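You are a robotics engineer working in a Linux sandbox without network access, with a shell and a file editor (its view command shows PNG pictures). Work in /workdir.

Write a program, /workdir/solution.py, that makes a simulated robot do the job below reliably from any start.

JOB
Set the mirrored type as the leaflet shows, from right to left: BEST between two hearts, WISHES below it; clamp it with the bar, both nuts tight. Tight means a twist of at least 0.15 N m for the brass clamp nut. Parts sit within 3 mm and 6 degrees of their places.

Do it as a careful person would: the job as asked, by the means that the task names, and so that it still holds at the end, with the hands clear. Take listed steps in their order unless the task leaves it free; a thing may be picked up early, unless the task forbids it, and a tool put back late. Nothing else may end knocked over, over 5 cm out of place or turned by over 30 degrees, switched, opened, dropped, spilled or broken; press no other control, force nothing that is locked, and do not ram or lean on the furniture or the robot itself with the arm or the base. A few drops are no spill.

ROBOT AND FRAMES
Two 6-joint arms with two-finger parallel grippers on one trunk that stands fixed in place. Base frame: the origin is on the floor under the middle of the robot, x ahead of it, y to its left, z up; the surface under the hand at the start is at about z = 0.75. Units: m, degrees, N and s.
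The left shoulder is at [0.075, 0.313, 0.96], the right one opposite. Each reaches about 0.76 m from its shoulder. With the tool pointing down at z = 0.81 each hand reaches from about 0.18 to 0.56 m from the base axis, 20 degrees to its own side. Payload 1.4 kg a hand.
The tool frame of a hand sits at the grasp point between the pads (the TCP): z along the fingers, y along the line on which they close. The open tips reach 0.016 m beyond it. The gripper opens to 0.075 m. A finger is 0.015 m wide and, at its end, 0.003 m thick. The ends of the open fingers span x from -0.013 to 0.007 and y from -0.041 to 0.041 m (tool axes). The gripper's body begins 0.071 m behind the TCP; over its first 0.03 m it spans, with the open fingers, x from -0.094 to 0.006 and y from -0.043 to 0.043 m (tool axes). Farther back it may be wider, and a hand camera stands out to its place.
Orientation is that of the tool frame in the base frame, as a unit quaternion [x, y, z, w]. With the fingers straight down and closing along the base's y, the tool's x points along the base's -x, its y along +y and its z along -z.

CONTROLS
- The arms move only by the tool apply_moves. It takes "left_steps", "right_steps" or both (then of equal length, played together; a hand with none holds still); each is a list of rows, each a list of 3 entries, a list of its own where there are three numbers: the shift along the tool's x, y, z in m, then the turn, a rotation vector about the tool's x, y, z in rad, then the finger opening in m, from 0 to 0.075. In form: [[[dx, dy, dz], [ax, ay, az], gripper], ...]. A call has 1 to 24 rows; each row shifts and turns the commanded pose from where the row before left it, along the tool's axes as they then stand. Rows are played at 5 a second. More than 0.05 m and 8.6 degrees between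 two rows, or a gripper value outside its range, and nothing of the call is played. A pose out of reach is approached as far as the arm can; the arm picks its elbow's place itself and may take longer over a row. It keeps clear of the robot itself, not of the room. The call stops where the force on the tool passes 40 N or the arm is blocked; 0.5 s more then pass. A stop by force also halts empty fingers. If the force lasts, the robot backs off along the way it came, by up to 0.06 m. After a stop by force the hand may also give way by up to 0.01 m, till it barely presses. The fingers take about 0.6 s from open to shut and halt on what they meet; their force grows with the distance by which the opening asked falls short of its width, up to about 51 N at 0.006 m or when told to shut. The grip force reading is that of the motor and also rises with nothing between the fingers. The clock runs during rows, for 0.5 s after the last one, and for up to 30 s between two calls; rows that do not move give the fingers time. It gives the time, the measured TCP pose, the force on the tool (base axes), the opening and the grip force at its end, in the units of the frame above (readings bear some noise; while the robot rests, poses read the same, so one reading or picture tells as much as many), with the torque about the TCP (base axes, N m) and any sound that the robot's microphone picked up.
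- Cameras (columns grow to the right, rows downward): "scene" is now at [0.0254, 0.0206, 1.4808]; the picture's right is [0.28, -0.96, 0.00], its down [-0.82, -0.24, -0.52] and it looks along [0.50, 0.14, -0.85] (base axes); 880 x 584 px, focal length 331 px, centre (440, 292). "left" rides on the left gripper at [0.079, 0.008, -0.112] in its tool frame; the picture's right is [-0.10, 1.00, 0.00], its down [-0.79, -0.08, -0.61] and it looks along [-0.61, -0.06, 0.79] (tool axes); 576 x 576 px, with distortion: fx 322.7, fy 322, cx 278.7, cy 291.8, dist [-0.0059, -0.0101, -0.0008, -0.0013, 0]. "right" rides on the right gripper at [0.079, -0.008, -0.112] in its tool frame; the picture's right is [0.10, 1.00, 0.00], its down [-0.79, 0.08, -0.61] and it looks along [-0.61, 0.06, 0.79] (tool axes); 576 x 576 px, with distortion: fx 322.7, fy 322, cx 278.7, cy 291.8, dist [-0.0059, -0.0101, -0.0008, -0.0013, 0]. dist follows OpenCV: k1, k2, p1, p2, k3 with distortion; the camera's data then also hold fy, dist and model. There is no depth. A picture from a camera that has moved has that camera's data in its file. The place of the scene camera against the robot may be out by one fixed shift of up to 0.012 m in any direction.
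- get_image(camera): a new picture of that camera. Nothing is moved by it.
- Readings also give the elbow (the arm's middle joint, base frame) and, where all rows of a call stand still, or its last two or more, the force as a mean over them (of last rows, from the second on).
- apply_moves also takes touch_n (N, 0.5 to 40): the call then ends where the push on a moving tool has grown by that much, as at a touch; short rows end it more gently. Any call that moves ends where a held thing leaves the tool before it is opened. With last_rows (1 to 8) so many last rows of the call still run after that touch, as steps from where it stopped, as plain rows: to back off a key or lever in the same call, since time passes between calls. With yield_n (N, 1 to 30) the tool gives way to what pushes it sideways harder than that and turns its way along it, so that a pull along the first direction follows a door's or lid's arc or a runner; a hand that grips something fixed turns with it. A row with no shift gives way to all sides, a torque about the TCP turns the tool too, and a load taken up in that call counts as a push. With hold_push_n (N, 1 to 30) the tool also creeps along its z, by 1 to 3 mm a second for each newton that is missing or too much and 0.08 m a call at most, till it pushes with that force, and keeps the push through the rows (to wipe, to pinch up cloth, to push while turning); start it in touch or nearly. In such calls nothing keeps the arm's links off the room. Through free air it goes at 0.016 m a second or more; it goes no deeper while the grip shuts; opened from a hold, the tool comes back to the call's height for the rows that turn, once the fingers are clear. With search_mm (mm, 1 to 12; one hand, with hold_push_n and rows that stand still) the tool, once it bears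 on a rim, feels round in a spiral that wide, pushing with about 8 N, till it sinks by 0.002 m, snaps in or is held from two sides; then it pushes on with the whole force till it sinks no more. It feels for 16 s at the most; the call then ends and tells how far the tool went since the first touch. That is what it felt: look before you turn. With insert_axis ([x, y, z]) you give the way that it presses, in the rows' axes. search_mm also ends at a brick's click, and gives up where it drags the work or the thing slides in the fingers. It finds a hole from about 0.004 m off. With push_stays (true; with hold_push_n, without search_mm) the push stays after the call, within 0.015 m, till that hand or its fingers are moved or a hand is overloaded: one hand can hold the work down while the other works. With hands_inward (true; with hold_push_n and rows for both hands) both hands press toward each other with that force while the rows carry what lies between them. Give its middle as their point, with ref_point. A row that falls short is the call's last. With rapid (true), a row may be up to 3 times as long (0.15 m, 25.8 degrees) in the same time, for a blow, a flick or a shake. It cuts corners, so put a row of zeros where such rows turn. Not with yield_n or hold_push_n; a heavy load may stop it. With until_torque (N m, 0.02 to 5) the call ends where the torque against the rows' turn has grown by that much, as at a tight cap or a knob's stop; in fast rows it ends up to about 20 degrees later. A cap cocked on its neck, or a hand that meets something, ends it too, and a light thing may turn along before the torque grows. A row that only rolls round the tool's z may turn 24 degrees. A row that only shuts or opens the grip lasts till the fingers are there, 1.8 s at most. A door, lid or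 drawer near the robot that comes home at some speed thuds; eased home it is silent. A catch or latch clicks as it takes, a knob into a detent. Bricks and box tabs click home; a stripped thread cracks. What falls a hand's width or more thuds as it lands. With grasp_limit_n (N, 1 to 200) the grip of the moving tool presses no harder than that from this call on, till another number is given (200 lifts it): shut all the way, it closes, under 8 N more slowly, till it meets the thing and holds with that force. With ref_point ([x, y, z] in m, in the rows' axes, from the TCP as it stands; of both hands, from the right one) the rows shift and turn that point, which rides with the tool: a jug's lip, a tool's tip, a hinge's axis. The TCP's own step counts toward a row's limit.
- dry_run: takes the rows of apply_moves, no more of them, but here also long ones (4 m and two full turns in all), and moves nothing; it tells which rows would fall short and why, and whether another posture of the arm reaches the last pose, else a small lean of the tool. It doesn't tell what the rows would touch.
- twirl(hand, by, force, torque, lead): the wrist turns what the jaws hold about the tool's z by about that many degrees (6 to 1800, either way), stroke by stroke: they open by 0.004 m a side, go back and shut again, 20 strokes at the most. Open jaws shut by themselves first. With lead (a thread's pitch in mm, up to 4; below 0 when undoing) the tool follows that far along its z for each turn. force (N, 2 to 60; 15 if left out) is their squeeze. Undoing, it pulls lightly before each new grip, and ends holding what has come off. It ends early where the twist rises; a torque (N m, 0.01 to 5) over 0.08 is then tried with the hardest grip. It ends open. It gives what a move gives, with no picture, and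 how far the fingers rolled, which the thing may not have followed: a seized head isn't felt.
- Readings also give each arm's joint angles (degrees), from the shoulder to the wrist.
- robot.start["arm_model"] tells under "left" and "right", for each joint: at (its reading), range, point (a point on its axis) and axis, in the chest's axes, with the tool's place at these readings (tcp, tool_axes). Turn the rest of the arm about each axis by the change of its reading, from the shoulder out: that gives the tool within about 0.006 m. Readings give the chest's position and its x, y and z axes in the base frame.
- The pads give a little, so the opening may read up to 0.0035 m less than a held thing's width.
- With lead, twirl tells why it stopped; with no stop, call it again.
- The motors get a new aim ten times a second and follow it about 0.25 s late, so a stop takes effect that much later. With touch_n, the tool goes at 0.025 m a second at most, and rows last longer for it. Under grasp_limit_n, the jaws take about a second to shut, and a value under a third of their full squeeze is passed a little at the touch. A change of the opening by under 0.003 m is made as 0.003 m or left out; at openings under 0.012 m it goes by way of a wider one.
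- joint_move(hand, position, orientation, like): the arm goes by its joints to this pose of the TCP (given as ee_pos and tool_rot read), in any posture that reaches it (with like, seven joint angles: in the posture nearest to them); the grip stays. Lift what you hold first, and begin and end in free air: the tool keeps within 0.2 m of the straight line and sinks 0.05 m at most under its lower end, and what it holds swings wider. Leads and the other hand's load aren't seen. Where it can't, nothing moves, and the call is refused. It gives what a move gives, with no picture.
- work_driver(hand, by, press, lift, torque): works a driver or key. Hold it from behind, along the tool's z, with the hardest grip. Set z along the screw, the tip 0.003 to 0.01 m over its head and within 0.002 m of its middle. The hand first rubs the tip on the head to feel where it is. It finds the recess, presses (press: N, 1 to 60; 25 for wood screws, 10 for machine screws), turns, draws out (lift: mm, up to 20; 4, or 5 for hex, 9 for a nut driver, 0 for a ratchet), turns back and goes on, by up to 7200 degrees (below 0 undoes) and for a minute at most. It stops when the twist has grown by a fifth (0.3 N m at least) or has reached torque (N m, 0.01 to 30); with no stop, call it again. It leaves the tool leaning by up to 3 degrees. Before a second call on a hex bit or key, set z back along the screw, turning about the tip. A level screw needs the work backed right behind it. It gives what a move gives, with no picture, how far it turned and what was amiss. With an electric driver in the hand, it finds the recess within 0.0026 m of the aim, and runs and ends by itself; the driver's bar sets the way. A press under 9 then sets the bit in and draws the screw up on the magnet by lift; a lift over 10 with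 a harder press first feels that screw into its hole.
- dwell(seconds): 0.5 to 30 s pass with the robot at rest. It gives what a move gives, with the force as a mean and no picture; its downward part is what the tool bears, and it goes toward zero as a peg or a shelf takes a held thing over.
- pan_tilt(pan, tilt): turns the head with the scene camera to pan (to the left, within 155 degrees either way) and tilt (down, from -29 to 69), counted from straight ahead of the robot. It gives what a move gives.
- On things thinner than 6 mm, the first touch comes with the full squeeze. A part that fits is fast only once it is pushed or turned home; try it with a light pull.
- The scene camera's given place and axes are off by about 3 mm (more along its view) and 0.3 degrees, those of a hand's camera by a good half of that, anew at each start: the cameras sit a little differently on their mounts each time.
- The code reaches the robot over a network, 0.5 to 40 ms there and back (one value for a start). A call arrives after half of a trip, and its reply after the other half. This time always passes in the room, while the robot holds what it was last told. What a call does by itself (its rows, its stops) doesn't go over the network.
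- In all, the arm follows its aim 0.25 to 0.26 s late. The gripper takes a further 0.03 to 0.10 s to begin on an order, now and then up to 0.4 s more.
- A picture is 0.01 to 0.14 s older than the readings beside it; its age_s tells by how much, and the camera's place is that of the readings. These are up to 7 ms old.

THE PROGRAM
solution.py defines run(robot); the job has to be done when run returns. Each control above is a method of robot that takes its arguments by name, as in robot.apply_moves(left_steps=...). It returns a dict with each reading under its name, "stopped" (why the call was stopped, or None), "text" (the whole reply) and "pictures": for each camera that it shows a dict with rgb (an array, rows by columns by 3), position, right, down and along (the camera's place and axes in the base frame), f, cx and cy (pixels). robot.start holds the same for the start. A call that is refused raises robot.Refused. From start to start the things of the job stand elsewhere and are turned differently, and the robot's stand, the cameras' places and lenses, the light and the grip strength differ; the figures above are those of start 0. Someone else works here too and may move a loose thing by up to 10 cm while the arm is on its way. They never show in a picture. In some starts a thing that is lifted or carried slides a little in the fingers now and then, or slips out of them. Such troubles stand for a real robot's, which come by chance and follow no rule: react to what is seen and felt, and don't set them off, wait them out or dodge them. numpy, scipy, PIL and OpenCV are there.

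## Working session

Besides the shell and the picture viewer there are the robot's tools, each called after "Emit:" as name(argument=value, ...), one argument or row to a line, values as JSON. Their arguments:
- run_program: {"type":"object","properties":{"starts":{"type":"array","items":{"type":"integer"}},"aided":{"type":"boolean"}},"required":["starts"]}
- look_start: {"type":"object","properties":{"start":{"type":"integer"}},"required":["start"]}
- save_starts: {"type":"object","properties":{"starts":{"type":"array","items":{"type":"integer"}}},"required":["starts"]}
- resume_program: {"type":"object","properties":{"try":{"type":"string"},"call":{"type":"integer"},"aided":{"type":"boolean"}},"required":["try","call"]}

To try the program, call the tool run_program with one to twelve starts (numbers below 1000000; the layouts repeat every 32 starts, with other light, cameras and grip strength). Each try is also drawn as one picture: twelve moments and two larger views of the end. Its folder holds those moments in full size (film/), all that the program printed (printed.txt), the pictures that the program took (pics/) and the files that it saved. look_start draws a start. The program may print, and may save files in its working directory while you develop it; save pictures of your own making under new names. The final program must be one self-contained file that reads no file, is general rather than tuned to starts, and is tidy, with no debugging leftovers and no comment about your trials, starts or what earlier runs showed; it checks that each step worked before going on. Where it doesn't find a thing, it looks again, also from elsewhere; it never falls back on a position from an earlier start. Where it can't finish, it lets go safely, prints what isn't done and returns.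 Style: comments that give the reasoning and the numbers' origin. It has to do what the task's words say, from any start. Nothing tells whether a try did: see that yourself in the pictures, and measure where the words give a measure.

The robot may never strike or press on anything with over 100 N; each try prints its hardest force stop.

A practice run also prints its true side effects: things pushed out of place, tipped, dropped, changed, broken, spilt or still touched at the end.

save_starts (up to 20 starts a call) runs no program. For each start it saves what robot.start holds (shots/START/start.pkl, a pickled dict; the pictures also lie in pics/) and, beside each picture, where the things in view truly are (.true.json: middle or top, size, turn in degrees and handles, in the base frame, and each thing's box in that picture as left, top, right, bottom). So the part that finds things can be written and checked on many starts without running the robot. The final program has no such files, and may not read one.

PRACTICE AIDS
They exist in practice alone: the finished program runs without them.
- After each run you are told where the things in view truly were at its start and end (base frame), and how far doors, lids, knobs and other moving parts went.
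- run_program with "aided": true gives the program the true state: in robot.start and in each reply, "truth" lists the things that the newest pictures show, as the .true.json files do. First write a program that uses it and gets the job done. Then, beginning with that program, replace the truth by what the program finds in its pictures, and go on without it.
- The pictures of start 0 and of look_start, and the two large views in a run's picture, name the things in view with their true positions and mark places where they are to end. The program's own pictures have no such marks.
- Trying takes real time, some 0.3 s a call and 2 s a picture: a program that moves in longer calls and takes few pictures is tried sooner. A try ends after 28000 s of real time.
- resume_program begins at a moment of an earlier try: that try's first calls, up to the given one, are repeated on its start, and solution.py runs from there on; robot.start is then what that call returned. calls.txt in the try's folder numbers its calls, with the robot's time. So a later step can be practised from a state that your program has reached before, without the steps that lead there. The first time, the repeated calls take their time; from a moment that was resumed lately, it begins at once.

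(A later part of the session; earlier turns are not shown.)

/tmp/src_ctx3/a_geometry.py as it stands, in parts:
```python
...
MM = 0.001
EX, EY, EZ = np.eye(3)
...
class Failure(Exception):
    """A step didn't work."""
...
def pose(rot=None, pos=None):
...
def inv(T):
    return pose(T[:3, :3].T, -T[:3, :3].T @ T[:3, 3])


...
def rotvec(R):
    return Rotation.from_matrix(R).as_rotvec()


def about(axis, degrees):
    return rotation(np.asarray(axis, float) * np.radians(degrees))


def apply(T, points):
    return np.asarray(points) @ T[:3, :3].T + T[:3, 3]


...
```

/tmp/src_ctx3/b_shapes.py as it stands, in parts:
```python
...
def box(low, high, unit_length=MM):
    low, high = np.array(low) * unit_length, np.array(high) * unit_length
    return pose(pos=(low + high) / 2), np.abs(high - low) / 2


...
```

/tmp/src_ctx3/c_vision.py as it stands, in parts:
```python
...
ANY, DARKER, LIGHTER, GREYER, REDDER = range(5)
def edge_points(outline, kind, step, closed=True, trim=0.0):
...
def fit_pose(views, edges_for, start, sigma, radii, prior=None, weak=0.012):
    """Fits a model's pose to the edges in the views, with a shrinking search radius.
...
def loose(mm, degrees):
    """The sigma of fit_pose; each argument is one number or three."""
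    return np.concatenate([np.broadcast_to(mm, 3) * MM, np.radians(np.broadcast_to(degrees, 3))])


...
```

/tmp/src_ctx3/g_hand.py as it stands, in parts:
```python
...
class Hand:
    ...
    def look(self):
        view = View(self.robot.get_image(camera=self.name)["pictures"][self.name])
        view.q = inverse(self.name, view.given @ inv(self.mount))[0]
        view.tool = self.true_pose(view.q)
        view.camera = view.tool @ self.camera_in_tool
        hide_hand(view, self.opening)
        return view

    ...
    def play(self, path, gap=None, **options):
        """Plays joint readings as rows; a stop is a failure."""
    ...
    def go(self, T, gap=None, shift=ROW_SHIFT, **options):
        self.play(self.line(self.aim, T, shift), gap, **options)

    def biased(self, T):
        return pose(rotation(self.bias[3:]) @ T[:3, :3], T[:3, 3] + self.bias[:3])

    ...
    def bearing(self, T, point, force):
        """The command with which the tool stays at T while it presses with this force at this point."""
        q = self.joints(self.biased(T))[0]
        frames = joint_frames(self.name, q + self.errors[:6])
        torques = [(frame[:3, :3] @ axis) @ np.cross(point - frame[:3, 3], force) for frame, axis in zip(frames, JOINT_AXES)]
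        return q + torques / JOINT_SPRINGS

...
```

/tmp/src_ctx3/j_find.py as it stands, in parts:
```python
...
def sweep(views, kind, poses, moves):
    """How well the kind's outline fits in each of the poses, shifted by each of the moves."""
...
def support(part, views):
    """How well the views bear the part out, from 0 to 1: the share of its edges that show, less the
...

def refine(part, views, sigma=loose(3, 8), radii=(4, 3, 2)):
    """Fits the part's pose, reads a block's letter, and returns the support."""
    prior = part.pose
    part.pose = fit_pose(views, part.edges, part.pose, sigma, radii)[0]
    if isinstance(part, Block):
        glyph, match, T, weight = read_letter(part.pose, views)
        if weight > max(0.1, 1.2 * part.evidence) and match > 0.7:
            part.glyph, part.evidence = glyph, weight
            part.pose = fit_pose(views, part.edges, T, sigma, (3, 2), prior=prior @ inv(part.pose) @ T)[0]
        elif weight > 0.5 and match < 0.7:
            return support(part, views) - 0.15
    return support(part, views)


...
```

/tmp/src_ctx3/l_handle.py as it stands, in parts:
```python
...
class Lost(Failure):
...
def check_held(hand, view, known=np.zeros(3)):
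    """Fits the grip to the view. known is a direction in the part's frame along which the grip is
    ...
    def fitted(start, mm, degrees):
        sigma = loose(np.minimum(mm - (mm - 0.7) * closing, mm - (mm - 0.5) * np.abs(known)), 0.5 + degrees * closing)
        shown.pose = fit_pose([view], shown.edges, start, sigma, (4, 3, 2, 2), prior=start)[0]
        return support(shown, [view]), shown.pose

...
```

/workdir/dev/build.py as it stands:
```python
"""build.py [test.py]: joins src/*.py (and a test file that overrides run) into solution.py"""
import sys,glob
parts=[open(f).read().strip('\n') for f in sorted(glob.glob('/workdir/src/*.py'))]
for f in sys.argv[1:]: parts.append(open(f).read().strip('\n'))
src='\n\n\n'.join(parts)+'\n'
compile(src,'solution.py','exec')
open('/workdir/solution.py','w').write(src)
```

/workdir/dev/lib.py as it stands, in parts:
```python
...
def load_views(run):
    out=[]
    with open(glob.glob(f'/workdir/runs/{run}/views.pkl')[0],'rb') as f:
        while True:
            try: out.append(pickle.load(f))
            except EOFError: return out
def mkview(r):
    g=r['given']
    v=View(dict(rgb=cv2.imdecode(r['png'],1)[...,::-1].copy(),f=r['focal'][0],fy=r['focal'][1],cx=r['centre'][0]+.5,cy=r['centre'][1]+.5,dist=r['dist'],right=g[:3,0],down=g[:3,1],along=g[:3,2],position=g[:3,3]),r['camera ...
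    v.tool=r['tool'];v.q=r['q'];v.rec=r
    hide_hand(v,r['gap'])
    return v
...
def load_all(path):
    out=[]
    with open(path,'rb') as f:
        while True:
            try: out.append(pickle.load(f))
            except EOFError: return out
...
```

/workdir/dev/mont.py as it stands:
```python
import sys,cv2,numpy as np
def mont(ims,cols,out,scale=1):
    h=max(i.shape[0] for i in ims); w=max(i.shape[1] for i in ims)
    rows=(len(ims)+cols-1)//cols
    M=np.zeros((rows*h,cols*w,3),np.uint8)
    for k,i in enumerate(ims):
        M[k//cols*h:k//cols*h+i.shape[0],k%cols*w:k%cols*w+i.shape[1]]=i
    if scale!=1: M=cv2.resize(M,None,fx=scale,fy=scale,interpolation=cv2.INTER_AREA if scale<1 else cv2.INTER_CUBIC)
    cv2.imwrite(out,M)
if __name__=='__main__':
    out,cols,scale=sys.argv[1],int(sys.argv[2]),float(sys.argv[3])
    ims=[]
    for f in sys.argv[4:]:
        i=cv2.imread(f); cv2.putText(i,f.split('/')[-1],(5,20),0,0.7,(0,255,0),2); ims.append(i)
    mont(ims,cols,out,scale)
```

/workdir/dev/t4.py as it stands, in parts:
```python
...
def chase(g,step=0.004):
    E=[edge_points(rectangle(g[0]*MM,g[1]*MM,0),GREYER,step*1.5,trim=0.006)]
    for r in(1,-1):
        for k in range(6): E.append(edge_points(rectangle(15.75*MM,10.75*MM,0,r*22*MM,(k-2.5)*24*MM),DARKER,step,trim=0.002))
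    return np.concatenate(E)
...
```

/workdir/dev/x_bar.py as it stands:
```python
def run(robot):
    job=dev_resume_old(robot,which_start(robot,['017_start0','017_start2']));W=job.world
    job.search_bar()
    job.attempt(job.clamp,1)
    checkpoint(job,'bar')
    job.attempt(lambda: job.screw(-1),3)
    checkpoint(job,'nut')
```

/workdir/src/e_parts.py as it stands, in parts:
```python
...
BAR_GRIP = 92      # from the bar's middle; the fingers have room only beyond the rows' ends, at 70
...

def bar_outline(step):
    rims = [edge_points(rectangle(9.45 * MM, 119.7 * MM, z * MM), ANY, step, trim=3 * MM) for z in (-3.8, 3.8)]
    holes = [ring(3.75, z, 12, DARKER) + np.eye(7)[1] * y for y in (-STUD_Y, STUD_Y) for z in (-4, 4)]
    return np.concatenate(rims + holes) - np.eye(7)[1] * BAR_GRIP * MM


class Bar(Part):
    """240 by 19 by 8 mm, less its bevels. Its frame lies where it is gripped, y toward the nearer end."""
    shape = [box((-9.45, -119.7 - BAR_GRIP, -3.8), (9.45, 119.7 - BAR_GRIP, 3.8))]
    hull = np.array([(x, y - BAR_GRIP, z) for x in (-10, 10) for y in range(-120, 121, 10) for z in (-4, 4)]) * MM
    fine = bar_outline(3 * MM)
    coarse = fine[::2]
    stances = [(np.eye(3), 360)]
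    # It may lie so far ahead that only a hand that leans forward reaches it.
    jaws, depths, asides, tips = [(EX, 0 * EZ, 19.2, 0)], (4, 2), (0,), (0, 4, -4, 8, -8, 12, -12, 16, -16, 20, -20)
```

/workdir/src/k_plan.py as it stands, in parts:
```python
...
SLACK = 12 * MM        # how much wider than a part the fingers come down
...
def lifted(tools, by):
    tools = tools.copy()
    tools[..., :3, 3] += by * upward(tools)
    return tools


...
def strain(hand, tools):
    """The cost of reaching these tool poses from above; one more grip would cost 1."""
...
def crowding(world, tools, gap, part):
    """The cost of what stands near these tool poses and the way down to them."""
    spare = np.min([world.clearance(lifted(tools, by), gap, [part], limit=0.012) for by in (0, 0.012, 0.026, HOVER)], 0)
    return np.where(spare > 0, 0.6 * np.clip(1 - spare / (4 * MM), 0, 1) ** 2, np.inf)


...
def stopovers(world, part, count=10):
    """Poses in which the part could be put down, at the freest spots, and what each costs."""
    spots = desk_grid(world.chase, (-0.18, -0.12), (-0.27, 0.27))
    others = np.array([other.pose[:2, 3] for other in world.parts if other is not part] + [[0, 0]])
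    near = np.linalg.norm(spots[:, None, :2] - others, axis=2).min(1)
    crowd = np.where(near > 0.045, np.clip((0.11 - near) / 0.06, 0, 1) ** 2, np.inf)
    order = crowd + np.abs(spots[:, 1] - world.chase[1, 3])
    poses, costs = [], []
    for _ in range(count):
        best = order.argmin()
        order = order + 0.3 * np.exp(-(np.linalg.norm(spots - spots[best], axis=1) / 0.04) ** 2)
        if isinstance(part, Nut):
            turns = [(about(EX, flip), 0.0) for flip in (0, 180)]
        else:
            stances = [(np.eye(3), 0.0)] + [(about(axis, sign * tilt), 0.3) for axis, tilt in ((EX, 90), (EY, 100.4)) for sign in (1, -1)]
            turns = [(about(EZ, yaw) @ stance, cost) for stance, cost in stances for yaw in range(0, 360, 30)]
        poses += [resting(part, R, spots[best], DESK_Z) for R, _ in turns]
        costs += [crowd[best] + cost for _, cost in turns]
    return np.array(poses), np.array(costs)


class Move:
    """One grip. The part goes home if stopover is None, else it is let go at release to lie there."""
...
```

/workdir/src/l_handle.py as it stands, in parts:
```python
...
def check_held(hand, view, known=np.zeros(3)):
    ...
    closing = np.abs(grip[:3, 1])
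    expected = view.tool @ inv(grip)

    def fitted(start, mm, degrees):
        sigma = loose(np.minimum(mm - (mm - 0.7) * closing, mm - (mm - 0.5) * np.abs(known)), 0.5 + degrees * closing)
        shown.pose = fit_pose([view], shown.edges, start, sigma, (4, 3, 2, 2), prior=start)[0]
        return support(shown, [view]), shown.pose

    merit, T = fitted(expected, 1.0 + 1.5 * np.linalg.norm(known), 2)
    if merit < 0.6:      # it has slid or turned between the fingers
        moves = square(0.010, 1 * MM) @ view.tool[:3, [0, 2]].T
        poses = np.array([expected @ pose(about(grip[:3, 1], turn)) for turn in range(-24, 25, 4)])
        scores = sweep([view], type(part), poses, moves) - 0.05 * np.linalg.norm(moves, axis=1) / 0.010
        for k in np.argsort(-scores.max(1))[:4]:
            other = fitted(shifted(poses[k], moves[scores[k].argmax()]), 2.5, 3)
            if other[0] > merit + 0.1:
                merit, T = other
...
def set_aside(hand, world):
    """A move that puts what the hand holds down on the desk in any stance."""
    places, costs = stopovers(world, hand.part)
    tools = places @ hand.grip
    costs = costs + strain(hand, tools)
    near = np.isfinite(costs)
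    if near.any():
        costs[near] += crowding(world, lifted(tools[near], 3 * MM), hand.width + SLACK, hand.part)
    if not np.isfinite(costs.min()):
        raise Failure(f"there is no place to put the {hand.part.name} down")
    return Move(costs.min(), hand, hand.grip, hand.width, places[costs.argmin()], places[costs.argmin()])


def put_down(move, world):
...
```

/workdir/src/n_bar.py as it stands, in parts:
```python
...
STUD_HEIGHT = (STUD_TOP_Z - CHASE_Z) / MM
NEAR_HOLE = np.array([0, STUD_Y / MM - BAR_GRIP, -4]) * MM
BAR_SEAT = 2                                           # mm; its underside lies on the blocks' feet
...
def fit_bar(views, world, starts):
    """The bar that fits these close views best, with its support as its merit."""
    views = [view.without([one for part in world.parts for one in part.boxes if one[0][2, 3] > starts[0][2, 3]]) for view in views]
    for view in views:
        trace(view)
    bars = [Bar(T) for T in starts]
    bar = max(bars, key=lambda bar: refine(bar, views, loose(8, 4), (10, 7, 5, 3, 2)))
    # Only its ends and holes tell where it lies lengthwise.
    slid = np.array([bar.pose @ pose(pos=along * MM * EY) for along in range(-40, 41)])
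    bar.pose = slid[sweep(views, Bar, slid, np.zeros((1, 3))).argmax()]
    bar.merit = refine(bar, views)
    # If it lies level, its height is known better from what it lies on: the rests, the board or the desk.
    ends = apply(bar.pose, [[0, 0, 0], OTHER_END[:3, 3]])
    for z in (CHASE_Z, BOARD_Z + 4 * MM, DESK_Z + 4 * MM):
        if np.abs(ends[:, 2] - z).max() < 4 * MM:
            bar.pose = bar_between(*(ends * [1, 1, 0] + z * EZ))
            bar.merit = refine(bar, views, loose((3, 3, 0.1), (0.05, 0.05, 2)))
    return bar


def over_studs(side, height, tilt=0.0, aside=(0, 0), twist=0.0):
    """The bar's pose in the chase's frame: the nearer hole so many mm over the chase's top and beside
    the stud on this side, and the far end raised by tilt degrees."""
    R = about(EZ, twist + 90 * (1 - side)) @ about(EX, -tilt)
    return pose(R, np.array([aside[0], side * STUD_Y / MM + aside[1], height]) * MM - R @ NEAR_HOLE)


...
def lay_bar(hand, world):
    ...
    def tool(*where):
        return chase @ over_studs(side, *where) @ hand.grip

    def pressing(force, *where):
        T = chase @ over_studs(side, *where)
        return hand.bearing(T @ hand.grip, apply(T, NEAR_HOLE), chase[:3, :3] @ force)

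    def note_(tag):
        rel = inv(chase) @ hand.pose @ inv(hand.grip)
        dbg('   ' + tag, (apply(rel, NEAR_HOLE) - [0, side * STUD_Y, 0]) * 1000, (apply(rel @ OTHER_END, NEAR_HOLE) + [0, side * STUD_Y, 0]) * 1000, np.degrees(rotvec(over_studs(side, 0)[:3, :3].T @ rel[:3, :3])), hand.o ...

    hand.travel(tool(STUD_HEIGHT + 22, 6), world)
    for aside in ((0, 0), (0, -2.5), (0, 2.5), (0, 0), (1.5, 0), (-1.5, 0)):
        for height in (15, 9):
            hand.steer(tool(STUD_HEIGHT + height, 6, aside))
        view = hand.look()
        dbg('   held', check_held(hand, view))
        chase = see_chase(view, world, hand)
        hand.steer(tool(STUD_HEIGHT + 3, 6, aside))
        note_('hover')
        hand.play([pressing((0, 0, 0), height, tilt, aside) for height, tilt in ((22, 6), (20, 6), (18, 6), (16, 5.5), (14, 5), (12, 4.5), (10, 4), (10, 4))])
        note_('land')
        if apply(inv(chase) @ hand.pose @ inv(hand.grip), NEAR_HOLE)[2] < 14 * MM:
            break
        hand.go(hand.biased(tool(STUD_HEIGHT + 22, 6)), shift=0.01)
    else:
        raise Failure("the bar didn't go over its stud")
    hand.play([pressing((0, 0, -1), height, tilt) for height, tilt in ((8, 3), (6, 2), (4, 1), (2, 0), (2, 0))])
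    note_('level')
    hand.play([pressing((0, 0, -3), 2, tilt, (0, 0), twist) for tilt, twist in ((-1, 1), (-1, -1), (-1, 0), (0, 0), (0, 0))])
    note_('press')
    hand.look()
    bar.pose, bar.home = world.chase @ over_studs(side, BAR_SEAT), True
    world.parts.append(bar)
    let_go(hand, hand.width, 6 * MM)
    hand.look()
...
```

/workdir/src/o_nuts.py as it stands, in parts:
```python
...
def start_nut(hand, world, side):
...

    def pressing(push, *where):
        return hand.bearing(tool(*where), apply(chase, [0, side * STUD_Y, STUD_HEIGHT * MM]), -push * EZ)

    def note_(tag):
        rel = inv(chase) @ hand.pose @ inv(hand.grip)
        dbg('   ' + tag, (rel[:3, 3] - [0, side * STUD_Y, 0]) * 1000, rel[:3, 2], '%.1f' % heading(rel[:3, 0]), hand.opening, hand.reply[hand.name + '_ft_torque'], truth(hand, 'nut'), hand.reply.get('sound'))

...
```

View /tmp/a.png

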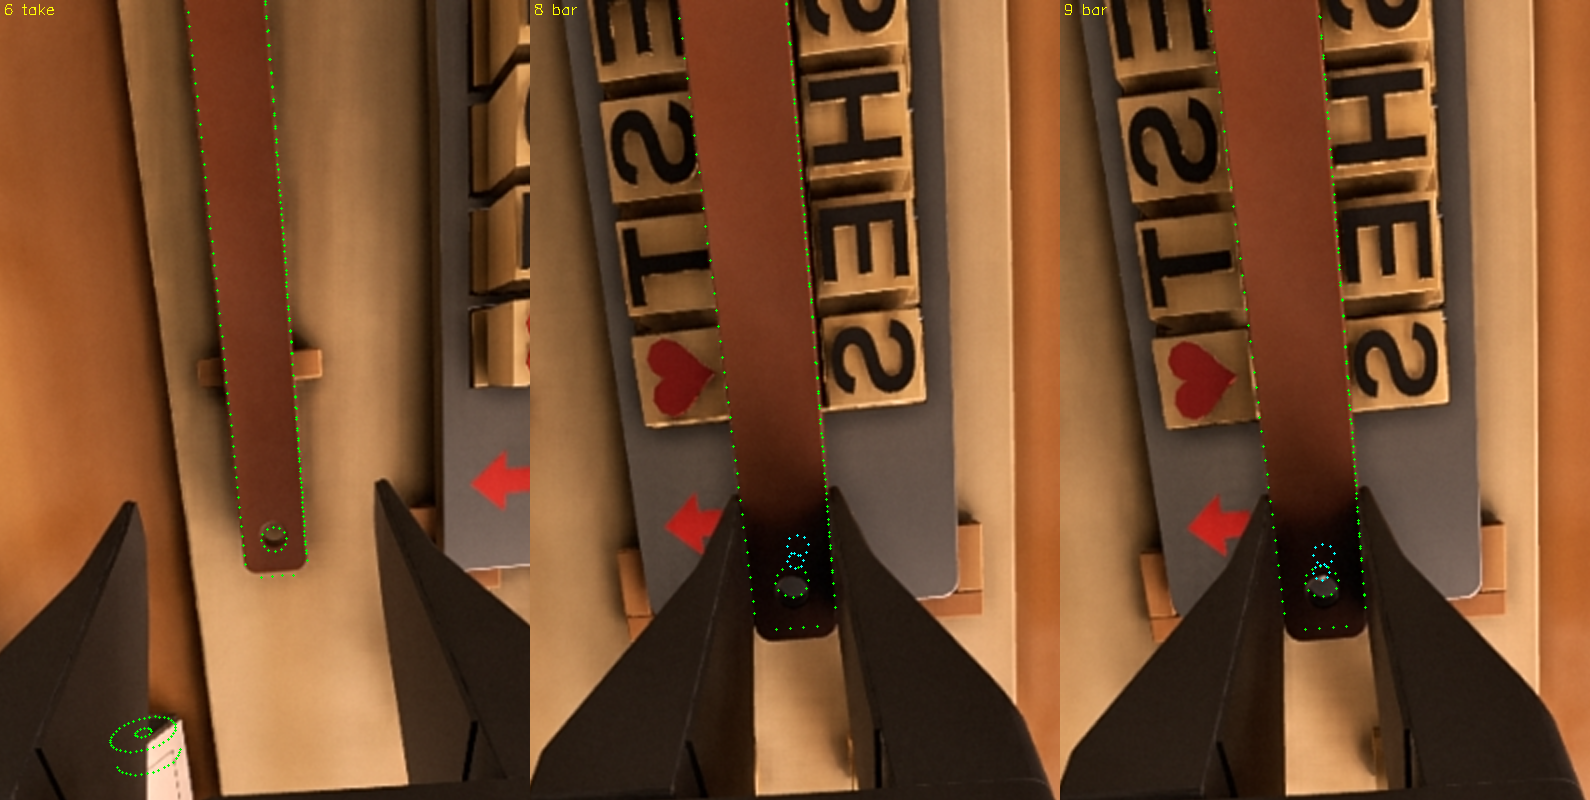

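```bash
cd /workdir; python3 - <<'EOF'
def sub(f,a,b,n=1):
    s=open(f).read();assert a in s,(f,a);open(f,'w').write(s.replace(a,b,n))
s=open('src/e_parts.py').read()
a=s.index('def bar_outline');b=s.index('class Bar(')
s=s[:a]+'''def bar_outline():
    """Only the rounded ends tell where the bar lies lengthwise, so their points lie closer. The holes
    are left out, as their two rims are mistaken for each other."""
    end = np.array([(9.45, 116.7), (8.6, 118.8), (6.45, 119.7), (-6.45, 119.7), (-8.6, 118.8), (-9.45, 116.7)])
    edges = []
    for sign, z in itertools.product((1, -1), (-3.8, 3.8)):
        rim = np.column_stack([sign * np.vstack([end, -end[0]]) - [0, BAR_GRIP], np.full(7, z)]) * MM
        edges += [edge_points(rim[:6], ANY, 1 * MM, False), edge_points(rim[5:], ANY, 4 * MM, False)]
    return np.concatenate(edges)


'''+s[b:]
s=s.replace('fine = bar_outline(3 * MM)\n    coarse = fine[::2]','fine = coarse = bar_outline()')
s=s.replace('''    shape = [box((-9.45, -119.7 - BAR_GRIP, -3.8), (9.45, 119.7 - BAR_GRIP, 3.8))]
''','''    shape = [box((-9.45, -119.7 - BAR_GRIP, -3.8), (9.45, 119.7 - BAR_GRIP, 3.8))]
''')
open('src/e_parts.py','w').write(s)
sub('src/j_find.py','''def refine(part''','''def slid(views, T, reach=12):
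    """A bar's pose, moved lengthwise by up to reach mm to where its ends fit best."""
    along = np.arange(-reach, reach + 0.1, 0.5)
    poses = np.array([T @ pose(pos=y * MM * EY) for y in along])
    return poses[np.argmax(sweep(views, Bar, poses, np.zeros((1, 3)))[:, 0] - 0.0005 * np.abs(along))]


def refine(part''')
sub('src/j_find.py','''    if isinstance(part, Block):
        glyph, match''','''    if isinstance(part, Bar):
        part.pose = fit_pose(views, part.edges, slid(views, part.pose), sigma, (3, 2))[0]
    if isinstance(part, Block):
        glyph, match''')
sub('src/l_handle.py','''    merit, T = fitted(expected,''','''    if isinstance(part, Bar):
        expected = slid([view], expected)
    merit, T = fitted(expected,''')
sub('src/n_bar.py','''    # Only its ends and holes tell where it lies lengthwise.
    slid = np.array([bar.pose @ pose(pos=along * MM * EY) for along in range(-40, 41)])
    bar.pose = slid[sweep(views, Bar, slid, np.zeros((1, 3))).argmax()]
''','''    bar.pose = slid(views, bar.pose, 40)
''')
sub('src/n_bar.py','''    bar = max(bars, key=lambda bar: refine(bar, views, loose(8, 4), (10, 7, 5, 3, 2)))
''','''    for bar in bars:
        bar.pose = fit_pose(views, bar.edges, bar.pose, loose(8, 4), (10, 7, 5, 3, 2))[0]
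    bar = max(bars, key=lambda bar: support(bar, views))
''')
sub('src/k_plan.py','''    near = np.linalg.norm(spots[:, None, :2] - others, axis=2).min(1)
''','''    length = [0, 0.2 if isinstance(part, Bar) else 0]
    near = np.linalg.norm(np.maximum(np.abs(spots[:, None, :2] - others) - length, 0), axis=2).min(1)
''')
sub('src/k_plan.py','''        else:
            stances = [(np.eye(3), 0.0)]''','''        elif isinstance(part, Bar):
            turns = [(world.chase[:3, :3] @ about(EZ, yaw), 0.0) for yaw in (0, 180)]
        else:
            stances = [(np.eye(3), 0.0)]''')
sub('src/l_handle.py','''    tools = places @ hand.grip
    costs = costs + strain(hand, tools)
    near = np.isfinite(costs)
    if near.any():
        costs[near] += crowding(world, lifted(tools[near], 3 * MM), hand.width + SLACK, hand.part)
    if not np.isfinite(costs.min()):
        raise Failure(f"there is no place to put the {hand.part.name} down")
    return Move(costs.min(), hand, hand.grip, hand.width, places[costs.argmin()], places[costs.argmin()])
''','''    tools = places @ hand.grip
    costs = costs + strain(hand, tools)
    near = np.flatnonzero(np.isfinite(costs))
    # Where the fingers stick out under the part, they come down on the desk before it does.
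    for height in (3 * MM, 8 * MM) if len(near) else ():
        total = costs[near] + crowding(world, lifted(tools[near], height), hand.width + SLACK, hand.part)
        if np.isfinite(total.min()):
            return Move(total.min(), hand, hand.grip, hand.width, *places[[near[total.argmin()]] * 2])
    raise Failure(f"there is no place to put the {hand.part.name} down")
''')
s=open('src/n_bar.py').read()
s=s.replace('+ 22, 6)','+ 22, 8)').replace('height, 6, aside','height, 8, aside').replace('+ 3, 6, aside','+ 3, 8, aside')
s=s.replace('((22, 6), (20, 6), (18, 6), (16, 5.5), (14, 5), (12, 4.5), (10, 4), (10, 4))','((22, 8), (20, 8), (18, 8), (16, 7.5), (14, 7), (12, 6.5), (10, 6), (10, 6))')
s=s.replace('((8, 3), (6, 2), (4, 1), (2, 0), (2, 0))','((8, 5), (6, 4), (4, 3), (3, 2), (2, 1), (2, 0), (2, 0))')
open('src/n_bar.py','w').write(s)
EOF
cd dev; cat > t50.py <<'EOF'
from lib import *
import types
for run,idx in (('019_start0',range(7,14)),('018_start0',range(7,11))):
    R=load_views(run);C=pickle.load(open(f'/workdir/runs/{run}/C.pkl','rb'))['C'];ims=[]
    for i in idx:
        r=R[i];v=mkview(r);h=types.SimpleNamespace(part=Bar(None),grip=r['grip'],holding=True,width=r['width'])
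        m=check_held(h,v,EZ if i==7 else np.zeros(3));print(run,i,'%.2f'%m,(r['grip']@inv(h.grip))[:3,3]*1000,np.degrees(rotvec((r['grip']@inv(h.grip))[:3,:3])))
EOF
python3 t50.py
```

```text
019_start0 7 0.87 [0.69 3.03 0.16] [-2.1   0.08  0.4 ]
019_start0 8 0.82 [-0.04  2.92  0.56] [-1.38  0.07 -0.23]
019_start0 9 0.78 [-0.02  3.07  0.2 ] [-0.33 -0.05 -0.14]
019_start0 10 0.82 [-0.01  4.13  0.09] [ 0.38 -0.08  0.01]
019_start0 11 0.82 [0.   4.   0.11] [ 0.07  0.   -0.1 ]
019_start0 12 0.81 [0.02 4.16 0.12] [ 0.02  0.02 -0.06]
019_start0 13 0.79 [0.09 4.48 0.09] [ 0.43  0.01 -0.06]
018_start0 7 0.86 [-0.86  0.83  0.35] [-2.85 -0.03  0.4 ]
018_start0 8 0.82 [0.08 2.16 0.95] [-1.02 -0.06  0.07]
018_start0 9 0.81 [0.21 0.76 0.68] [-0.36 -0.1  -0.01]
018_start0 10 0.76 [0.22 0.67 0.82] [-1.51 -0.05 -0.13]
```

```bash
cd /workdir; python3 dev/build.py dev/devlog.py dev/x_bar.py
```

```text
(no output)
```

Emit:
resume_program(
  try="017_start0",
  call=676,
  aided=true,
)

```text
start 0: the program crashed; ended at 850 s after 88 calls; force stops 0; side effects: none; picture: runs/020_start0/film.png
truly, at the start (base frame, m): heart type block middle [0.367, 0.367, 0.76], turned 137.0 degrees; letter b type block middle [0.557, -0.202, 0.774], turned 0.0 degrees; letter e type block middle [0.519, 0.284, 0.774], turned 43.0 degrees; letter s type block middle [0.357, -0.13, 0.765], turned -133.0 degrees; letter t type block middle [0.448, 0.399, 0.76], turned -176.0 degrees; heart type block middle [0.254, -0.139, 0.765], turned -60.0 degrees; letter w type block middle [0.567, 0.391, 0.76], turned 109.0 degrees; letter i type block middle [0.439, -0.214, 0.774], turned -100.0 degrees; letter s type block middle [0.394, -0.264, 0.774], turned 16.0 degrees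; letter h type block middle [0.451, -0.287, 0.774], turned 69.0 degrees; letter e type block middle [0.549, 0.22, 0.774], turned -90.0 degrees; letter s type block middle [0.364, 0.301, 0.76], turned -14.0 degrees; clamp bar middle [0.551, 0.04, 0.771], turned -90.0 degrees; brass clamp nut middle [0.499, -0.152, 0.764], turned 17.0 degrees; brass clamp nut middle [0.424, -0.169, 0.764], turned -164.0 degrees; letter a type block middle [0.489, 0.33, 0.774], turned -90.0 degrees
truly, at the end (base frame, m): heart type block middle [0.476, 0.101, 0.78], turned -89.0 degrees; letter b type block middle [0.476, 0.005, 0.78], turned -91.0 degrees; letter e type block middle [0.432, 0.077, 0.78], turned -90.0 degrees; letter s type block middle [0.476, 0.052, 0.78], turned -90.0 degrees; letter t type block middle [0.477, 0.077, 0.78], turned -90.0 degrees; heart type block middle [0.476, -0.02, 0.78], turned -90.0 degrees; letter w type block middle [0.432, -0.02, 0.78], turned -90.0 degrees; letter i type block middle [0.432, 0.005, 0.78], turned -90.0 degrees; letter s type block middle [0.432, 0.029, 0.78], turned -90.0 degrees; letter h type block middle [0.433, 0.052, 0.78], turned -90.0 degrees; letter e type block middle [0.476, 0.029, 0.78], turned -90.0 degrees; letter s type block middle [0.432, 0.101, 0.78], turned -90.0 degrees; clamp bar middle [0.306, 0.134, 0.754], turned 90.0 degrees; brass clamp nut middle [0.499, -0.152, 0.764], turned 17.0 degrees; brass clamp nut middle [0.424, -0.169, 0.764], turned -164.0 degrees; steel type chase middle [0.454, 0.041, 0.775], turned -90.0 degrees
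Traceback (most recent call last):
  File "solution.py", line 2119, in run
    job.attempt(job.clamp,1)
    ~~~~~~~~~~~^^^^^^^^^^^^^
  File "solution.py", line 1943, in attempt
    raise failure
  File "solution.py", line 1929, in attempt
    if step():
       ~~~~^^
  File "solution.py", line 1976, in clamp
    lay_bar(hand, self.world)
    ~~~~~~~^^^^^^^^^^^^^^^^^^
  File "solution.py", line 1751, in lay_bar
    raise Failure("the bar didn't go over its stud")
<run_path>.Failure: the bar didn't go over its stud
```

```bash
cd /workdir; cat runs/020_start0/dev.txt
```

```text
   bar 0.80 [97.   92.11  0.29] [ 0.01  1.   -0.  ] [-0.  0.  1.]
## bar left cost 1.77 at [97. 92.  0.] up [ 0. -0.  1.] z [ 0.34 -0.   -0.94] home t=786
   took 0.89 [-1.15 -0.7  -1.01] 2.4 0.0186
   held 0.7746213347724418
   chase [-0.85  0.35 -0.66] 0.76 498
   hover [ 0.86 -0.21 24.45] [ 0.56  2.17 56.4 ] [-8.51 -0.13 -0.07] 0.0186 [([0, 1, 37], 5, -90.0)]
   land [-0.15 -0.63 14.22] [ 0.27  1.16 41.94] [-7.37  0.    0.11] 0.0186 [([0, 1, 25], 4, -89.0)]
   held 0.820363108206246
   chase [-1.06 -0.69 -0.03] 0.75 516
   hover [ 0.34 -2.1  24.89] [ 1.05 -0.05 54.58] [-7.9  -0.04  0.19] 0.0186 [([0, -2, 36], 4, -90.0)]
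   land [ 2.01 -4.52 20.55] [ 1.86 -2.5  50.05] [-7.85 -0.4  -0.01] 0.0186 [([2, -4, 33], 4, -90.0)]
   held 0.8006390704429924
   chase [ 0.18  1.48 -0.34] 0.76 499
   hover [ 1.02  3.09 23.53] [ 2.22  5.21 53.72] [-8.03  0.11  0.31] 0.0186 [([1, 4, 35], 4, -89.0)]
   land [-0.38  0.6  20.36] [-0.4   2.67 50.16] [-7.93 -0.02 -0.  ] 0.0186 [([0, 3, 33], 4, -90.0)]
   held 0.8147603485838786
   chase [-0.68 -0.03 -0.01] 0.76 533
   hover [-0.71 -0.87 23.41] [-0.89  1.25 53.55] [-8.02 -0.08 -0.04] 0.0186 [([-1, 0, 35], 4, -90.0)]
   land [ 0.54 -0.49 17.45] [ 0.92  1.35 45.59] [-7.49 -0.2   0.12] 0.0186 [([1, 1, 29], 4, -89.0)]
   held 0.8188271604938276
   chase [0.06 1.21 0.24] 0.76 544
   hover [ 1.51 -0.15 24.17] [ 1.19  1.96 54.33] [-8.03  0.26 -0.1 ] 0.0186 [([1, 0, 36], 4, -90.0)]
   land [ 0.13 -1.06 15.04] [-0.19  1.   44.83] [-7.93  0.18 -0.1 ] 0.0186 [([0, 1, 28], 4, -90.0)]
   held 0.7866450800503696
   chase [0.28 1.82 0.75] 0.81 504
   hover [-1.82 -0.7  23.42] [-1.27  1.51 54.25] [-8.21  0.02  0.15] 0.0186 [([-2, 0, 37], 5, -90.0)]
   land [-1.83 -2.62 20.  ] [-2.81 -0.47 50.42] [-8.1  -0.11 -0.25] 0.0186 [([-1, 0, 34], 5, -90.0)]
   FAIL: the bar didn't go over its stud
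```

```bash
cd /workdir; ls runs/020_start0/pics | grep -v json | tr '\n' ' '; grep -n get_image runs/020_start0/calls.txt | tail -24 | tr '\n' ';'
```

```text
732_scene.png 734_left.png 736_left.png 738_left.png 741_right.png 743_right.png 745_right.png 748_left.png 755_left.png 759_left.png 761_left.png 764_left.png 768_left.png 770_left.png 772_left.png 776_left.png 778_left.png 780_left.png 784_left.png 786_left.png 788_left.png 792_left.png 794_left.png 796_left.png 800_left.png 802_left.png 804_left.png 808_left.png 818_left.png 691:691 781.4 s get_image;693:693 786.0 s get_image;696:696 793.9 s get_image;703:703 799.6 s get_image;707:707 802.8 s get_image;709:709 803.7 s get_image;711:711 805.8 s get_image;715:715 808.6 s get_image;717:717 809.4 s get_image;719:719 811.6 s get_image;723:723 814.5 s get_image;725:725 815.3 s get_image;727:727 817.5 s get_image;731:731 820.2 s get_image;733:733 821.1 s get_image;735:735 823.4 s get_image;739:739 826.1 s get_image;741:741 827.0 s get_image;743:743 829.1 s get_image;747:747 831.9 s get_image;749:749 832.8 s get_image;751:751 834.9 s get_image;755:755 842.5 s get_image;764:764 850.0 s get_image;
```

```bash
cd /workdir; python3 - <<'EOF'
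import cv2,numpy as np
ims=[]
for n in (761,764,788,796):
    im=cv2.imread(f'runs/020_start0/pics/{n}_left.png')[:340,190:360];im=(255*(im/255.)**.7).astype(np.uint8);ims.append(cv2.resize(im,None,fx=2.3,fy=2.3,interpolation=cv2.INTER_CUBIC))
cv2.imwrite('/tmp/a.png',np.hstack(ims))
EOF
cd dev; python3 - <<'EOF'
from lib import *
for m in load_all('/workdir/runs/020_start0/moves.pkl'):
    if m['tag']=='bar' and m['clock']<830: print(m['clock'],np.degrees(m['cmd']-m['q']),m['F'],m['M'])
EOF
```

```text
801.2 [ 0.4  -0.62  0.56 -0.65 -0.7  -0.12] [3.0, 0.1, -0.8] [0.05, 0.06, 0.0]
802.0 [ 0.42  0.09  0.67 -0.59 -0.72 -0.05] [-0.3, 0.3, 0.3] [0.08, 0.02, 0.02]
802.8 [ 0.49  0.15  0.21 -0.36 -0.76 -0.33] [-0.1, 0.9, 1.4] [0.06, 0.06, -0.04]
803.7 [ 0.02  0.01  0.35 -0.24 -0.19 -0.01] [-2.3, 0.2, -0.6] [-0.02, 0.01, -0.05]
805.8 [-0.26  0.46  0.15 -0.43  1.04  0.2 ] [-0.1, 1.7, 1.5] [-0.14, 0.03, -0.03]
807.1 [ 0.12 -0.54 -0.19  0.06 -0.39 -0.05] [1.0, -1.2, -1.5] [0.09, -0.03, 0.03]
807.9 [-0.2   0.21  0.09 -0.5  -0.4   0.21] [-1.7, -0.5, -0.4] [0.02, 0.01, -0.02]
808.6 [-0.09  0.35  0.01 -0.32 -0.45 -0.07] [-0.3, -0.9, 0.9] [0.06, 0.03, -0.02]
809.4 [-0.09  0.47  0.05 -0.43 -0.54 -0.19] [0.4, 0.4, 0.3] [0.03, 0.02, -0.03]
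811.6 [-0.46  1.47  0.3  -1.18  1.29  0.21] [0.4, 2.3, 6.6] [0.18, 0.1, -0.01]
813.0 [ 0.3  -0.12 -0.33  0.25 -0.63 -0.3 ] [-3.5, 0.3, -0.1] [0.06, -0.06, 0.01]
813.7 [ 0.26  0.6  -0.05 -0.16 -0.53 -0.12] [0.4, -1.0, 0.7] [0.01, -0.03, -0.01]
814.5 [ 0.25  0.36 -0.11 -0.16 -0.62 -0.07] [-1.4, -0.1, 1.2] [0.08, 0.03, 0.02]
815.3 [ 0.14  0.22  0.11 -0.21 -0.55 -0.29] [-0.2, 0.1, -0.1] [0.01, 0.04, -0.01]
817.5 [-0.44  1.43  0.05 -1.24  1.37  0.17] [-1.9, 1.9, 5.1] [0.09, 0.1, -0.02]
818.8 [ 0.06 -0.55 -0.16  0.26 -0.46 -0.12] [0.2, -0.2, -1.5] [0.02, -0.03, 0.04]
819.5 [ 0.15  0.33  0.08 -0.34 -0.55 -0.14] [1.1, 0.0, 0.1] [0.04, 0.0, -0.01]
820.2 [ 0.27  0.23  0.19 -0.32 -0.65 -0.14] [0.0, -0.4, 0.6] [0.04, 0.04, 0.03]
821.1 [ 0.19  0.33 -0.16  0.05 -0.62 -0.26] [-0.3, 0.6, 0.8] [0.02, 0.04, 0.03]
823.4 [-0.26  1.16 -0.18 -0.53  0.84  0.09] [-3.3, 0.8, 1.1] [-0.15, -0.04, -0.02]
824.7 [ 0.23 -0.48 -0.04 -0.1  -0.65 -0.13] [0.9, -0.9, -1.9] [0.07, 0.02, 0.01]
825.4 [ 0.24  0.18  0.05 -0.24 -0.65 -0.2 ] [-2.0, -0.3, 1.0] [0.05, 0.0, -0.02]
826.1 [ 0.2   0.29  0.1  -0.31 -0.79 -0.2 ] [1.4, -0.1, -0.7] [-0.01, 0.01, 0.04]
827.0 [ 0.33  0.07  0.46 -0.77 -0.67 -0.06] [0.3, 0.9, 1.4] [0.05, 0.03, 0.0]
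829.1 [-0.37  0.57  0.07 -0.94  1.28  0.52] [-2.1, 1.3, 5.1] [-0.17, 0.02, 0.0]
```

View /tmp/a.png

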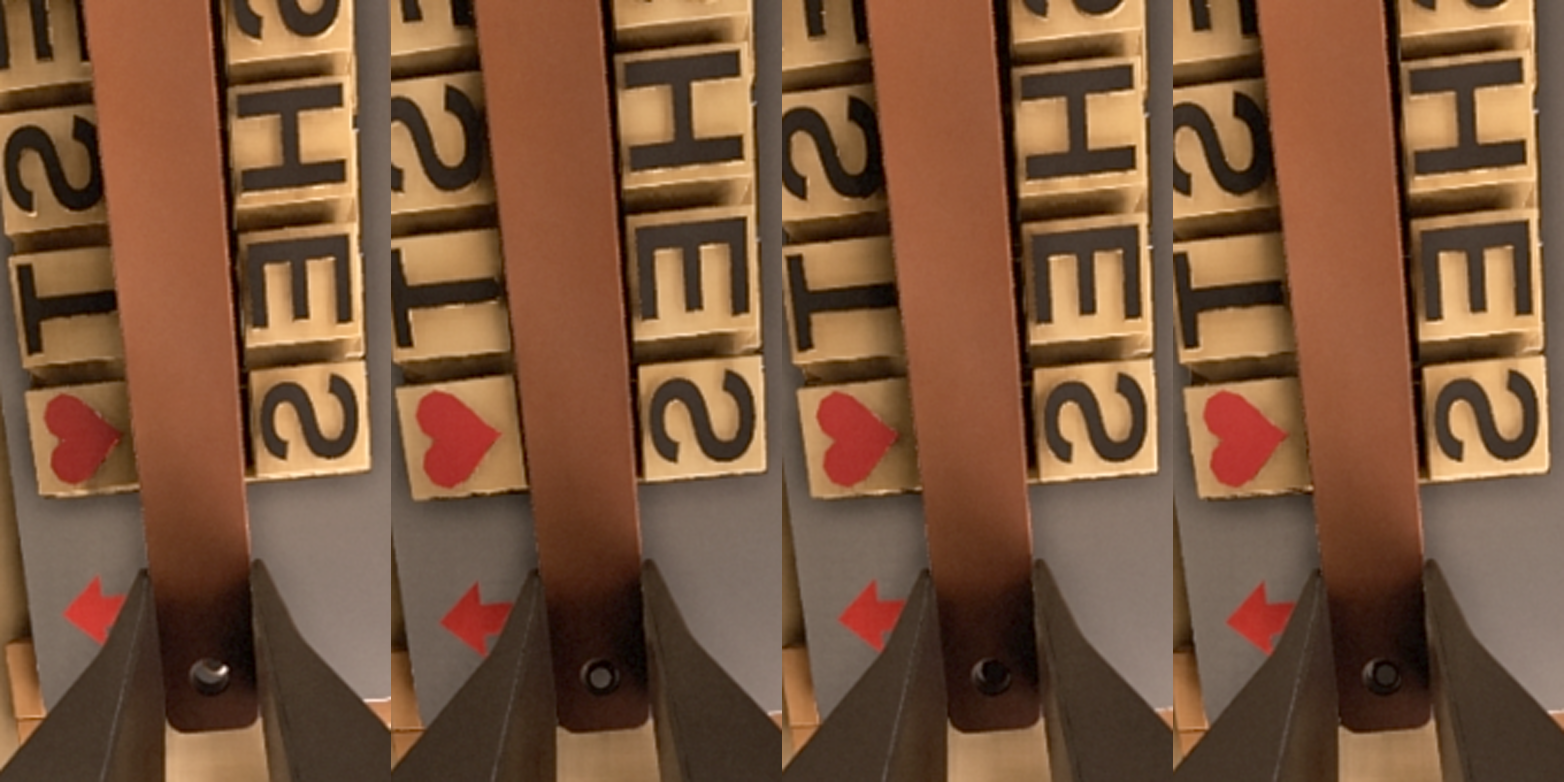

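```bash
cd /workdir; python3 - <<'EOF'
s=open('src/n_bar.py').read()
a=s.index("        hand.play([pressing((0, 0, 0), height, tilt, aside)");b=s.index("    hand.look()\n    bar.pose, bar.home")
s=s[:a]+'''        hand.play([pressing(push, height, 8, aside) for push, height in ((0, 22), (0, 20), (0.5, 18), (1, 17), (2, 16), (2, 16))])
        note_('land')
        if hole_height() < STUD_HEIGHT - 1.5:
            hand.play([pressing(2, height, tilt) for height, tilt in ((14, 7), (12, 6), (10, 5), (8, 4), (6, 3), (4, 2), (2, 1), (2, 0), (2, 0))])
            note_('level')
            hand.play([pressing(4, 2, tilt, (0, 0), twist) for tilt, twist in ((-1, 1.5), (-1, -1.5), (-1, 0), (0, 0), (0, 0))])
            note_('press')
            if hole_height() < BAR_SEAT + 5:
                break
        hand.go(hand.biased(tool(STUD_HEIGHT + 22, 8)), shift=0.01)
    else:
        raise Failure("the bar didn't go over its stud")
'''+s[b:]
s=s.replace('''    def pressing(force, *where):
        T = chase @ over_studs(side, *where)
        return hand.bearing(T @ hand.grip, apply(T, NEAR_HOLE), chase[:3, :3] @ force)
''','''    def pressing(push, *where):
        return hand.bearing(tool(*where), apply(chase @ over_studs(side, *where), NEAR_HOLE), -push * EZ)

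    def hole_height():
        return apply(inv(chase) @ hand.pose @ inv(hand.grip), NEAR_HOLE)[2] / MM
''')
s=s.replace('((0, 0), (0, -2.5), (0, 2.5), (0, 0), (1.5, 0), (-1.5, 0))','((0, 0), (0, 0), (0, -2), (0, 2), (1.5, 0), (-1.5, 0))')
open('src/n_bar.py','w').write(s)
EOF
python3 dev/build.py dev/devlog.py dev/x_bar.py
```

```text
(no output)
```

Emit:
resume_program(
  try="017_start0",
  call=676,
  aided=true,
)

```text
start 0: the program ran to its end; ended at 842 s after 72 calls; force stops 0; side effects: none; picture: runs/021_start0/film.png
truly, at the start (base frame, m): heart type block middle [0.367, 0.367, 0.76], turned 137.0 degrees; letter b type block middle [0.557, -0.202, 0.774], turned 0.0 degrees; letter e type block middle [0.519, 0.284, 0.774], turned 43.0 degrees; letter s type block middle [0.357, -0.13, 0.765], turned -133.0 degrees; letter t type block middle [0.448, 0.399, 0.76], turned -176.0 degrees; heart type block middle [0.254, -0.139, 0.765], turned -60.0 degrees; letter w type block middle [0.567, 0.391, 0.76], turned 109.0 degrees; letter i type block middle [0.439, -0.214, 0.774], turned -100.0 degrees; letter s type block middle [0.394, -0.264, 0.774], turned 16.0 degrees; letter h type block middle [0.451, -0.287, 0.774], turned 69.0 degrees; letter e type block middle [0.549, 0.22, 0.774], turned -90.0 degrees; letter s type block middle [0.364, 0.301, 0.76], turned -14.0 degrees; clamp bar middle [0.551, 0.04, 0.771], turned -90.0 degrees; brass clamp nut middle [0.499, -0.152, 0.764], turned 17.0 degrees; brass clamp nut middle [0.424, -0.169, 0.764], turned -164.0 degrees; letter a type block middle [0.489, 0.33, 0.774], turned -90.0 degrees
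truly, at the end (base frame, m): heart type block middle [0.476, 0.101, 0.78], turned -89.0 degrees; letter b type block middle [0.476, 0.005, 0.78], turned -91.0 degrees; letter e type block middle [0.432, 0.077, 0.78], turned -90.0 degrees; letter s type block middle [0.476, 0.053, 0.78], turned -90.0 degrees; letter t type block middle [0.476, 0.077, 0.78], turned -90.0 degrees; heart type block middle [0.476, -0.019, 0.78], turned -90.0 degrees; letter w type block middle [0.432, -0.019, 0.78], turned -90.0 degrees; letter i type block middle [0.432, 0.005, 0.78], turned -90.0 degrees; letter s type block middle [0.432, 0.029, 0.78], turned -90.0 degrees; letter h type block middle [0.432, 0.053, 0.78], turned -90.0 degrees; letter e type block middle [0.476, 0.029, 0.78], turned -90.0 degrees; letter s type block middle [0.432, 0.101, 0.78], turned -90.0 degrees; clamp bar middle [0.454, 0.04, 0.777], turned -90.0 degrees; brass clamp nut middle [0.499, -0.152, 0.764], turned 17.0 degrees; brass clamp nut middle [0.454, -0.067, 0.791], turned 160.0 degrees; steel type chase middle [0.454, 0.041, 0.775], turned -90.0 degrees
```

```bash
cd /workdir; cat runs/021_start0/dev.txt
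```

```text
   bar 0.82 [97.24 91.6   0.13] [ 0.  1. -0.] [-0.  0.  1.]
## bar left cost 1.78 at [97. 92.  0.] up [ 0. -0.  1.] z [ 0.34 -0.   -0.94] home t=786
   took 0.88 [-2.1  -0.72 -0.18] 2.4 0.0186
   held 0.7660356506238868
   chase [ 0.12  1.5  -0.44] 0.76 522
   hover [-0.6   0.67 24.38] [-0.07  3.03 56.24] [-8.48  0.09  0.13] 0.0186 [([0, 2, 37], 5, -90.0)]
   land [-0.93  1.55 13.19] [-0.24  3.56 42.59] [-7.82  0.28  0.16] 0.0186 [([-1, 2, 26], 4, -90.0)]
   level [-1.25 -0.68  2.5 ] [-1.29 -0.58  9.28] [-1.8   0.39 -0.02] 0.0186 [([-1, 0, 6], 0, -90.0)]
   press [-1.28  0.51  0.73] [-0.86  0.53  3.38] [-0.7   0.35  0.11] 0.0186 [([-1, 0, 6], 0, -90.0)]
   end [([-1, 0, 6], 0, -90.0)]
CHECKPOINT bar t=812.2
## nut right cost 2.66 at [ -33. -209.   -8.] up [-0.    0.11  0.99] z [-0.06  0.   -1.  ] home t=812
   took 0.72 [-0.51 -0.28  0.92] 1.1 0.0228
   first stroke 195 150 0.3053132343128036
   held 0.7289488017429193
   chase [-2.43  2.95 -1.51] 0.81 297
   hover [-1.58  0.79 27.62] [ 0.01 -0.    1.  ] -165.0 0.0228 [0.0, 0.03, 0.01] [([44, -192, -7], 0, 17.0), ([-3, -107, 27], 5, -47.0)] None
   land [-0.62  0.1  26.13] [ 0. -0.  1.] -165.2 0.0228 [0.03, 0.06, 0.0] [([44, -192, -7], 0, 17.0), ([-3, -107, 26], 5, -48.0)] None
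   turned [ 1.38 -3.11 20.5 ] [-0.    0.02  1.  ] 45.4 0.0226 [0.02, -0.01, 0.07] [([44, -192, -7], 0, 17.0), ([-1, -107, 20], 0, 160.0)] None
clock: 837.9
left_ee_pos: [0.2793, 0.4443, 0.9293]
left_tool_rot: [0.145, 0.989, 0.02, 0.033]
left_ft_force: [1.6, 0.0, 0.6]
left_ft_torque: [-0.03, -0.01, 0.01]
left_finger_gap: 0.0256
left_gripper_force: 0.1
left_joint angles: [-26.9, 1.6, 0.0, 114.2, 59.8, 89.7, -43.6]
left_elbow: [0.084, 0.3121, 1.2239]
right_ee_pos: [0.4534, -0.0672, 0.8069]
right_tool_rot: [0.389, 0.919, -0.035, 0.047]
right_ft_force: [0.5, 0.8, 1.2]
right_ft_torque: [0.02, -0.01, 0.07]
right_finger_gap: 0.0226
right_gripper_force: 51.1
right_joint angles: [27.8, 51.4, 0.0, 69.3, 58.9, 96.8, 73.6]
right_elbow: [0.26, -0.1941, 1.1251]
right joints allow a turn about the tool's z of: [40.0, -200.0]
chest position: [-0.0001, -0.0001, 0.9601]
chest axes: [[1.0, 0.0, 0.0], [0.0, 1.0, 0.0], [0.0, 0.0, 1.0]]
head pan, tilt: [0.0, 58.1]
   free [ 2.29 -2.04 60.  ] [0.   0.02 1.  ] 45.5 0.0356 [0.0, -0.02, 0.0] [([44, -192, -7], 0, 17.0), ([-1, -107, 20], 0, 160.0)] None
CHECKPOINT nut t=841.7
```

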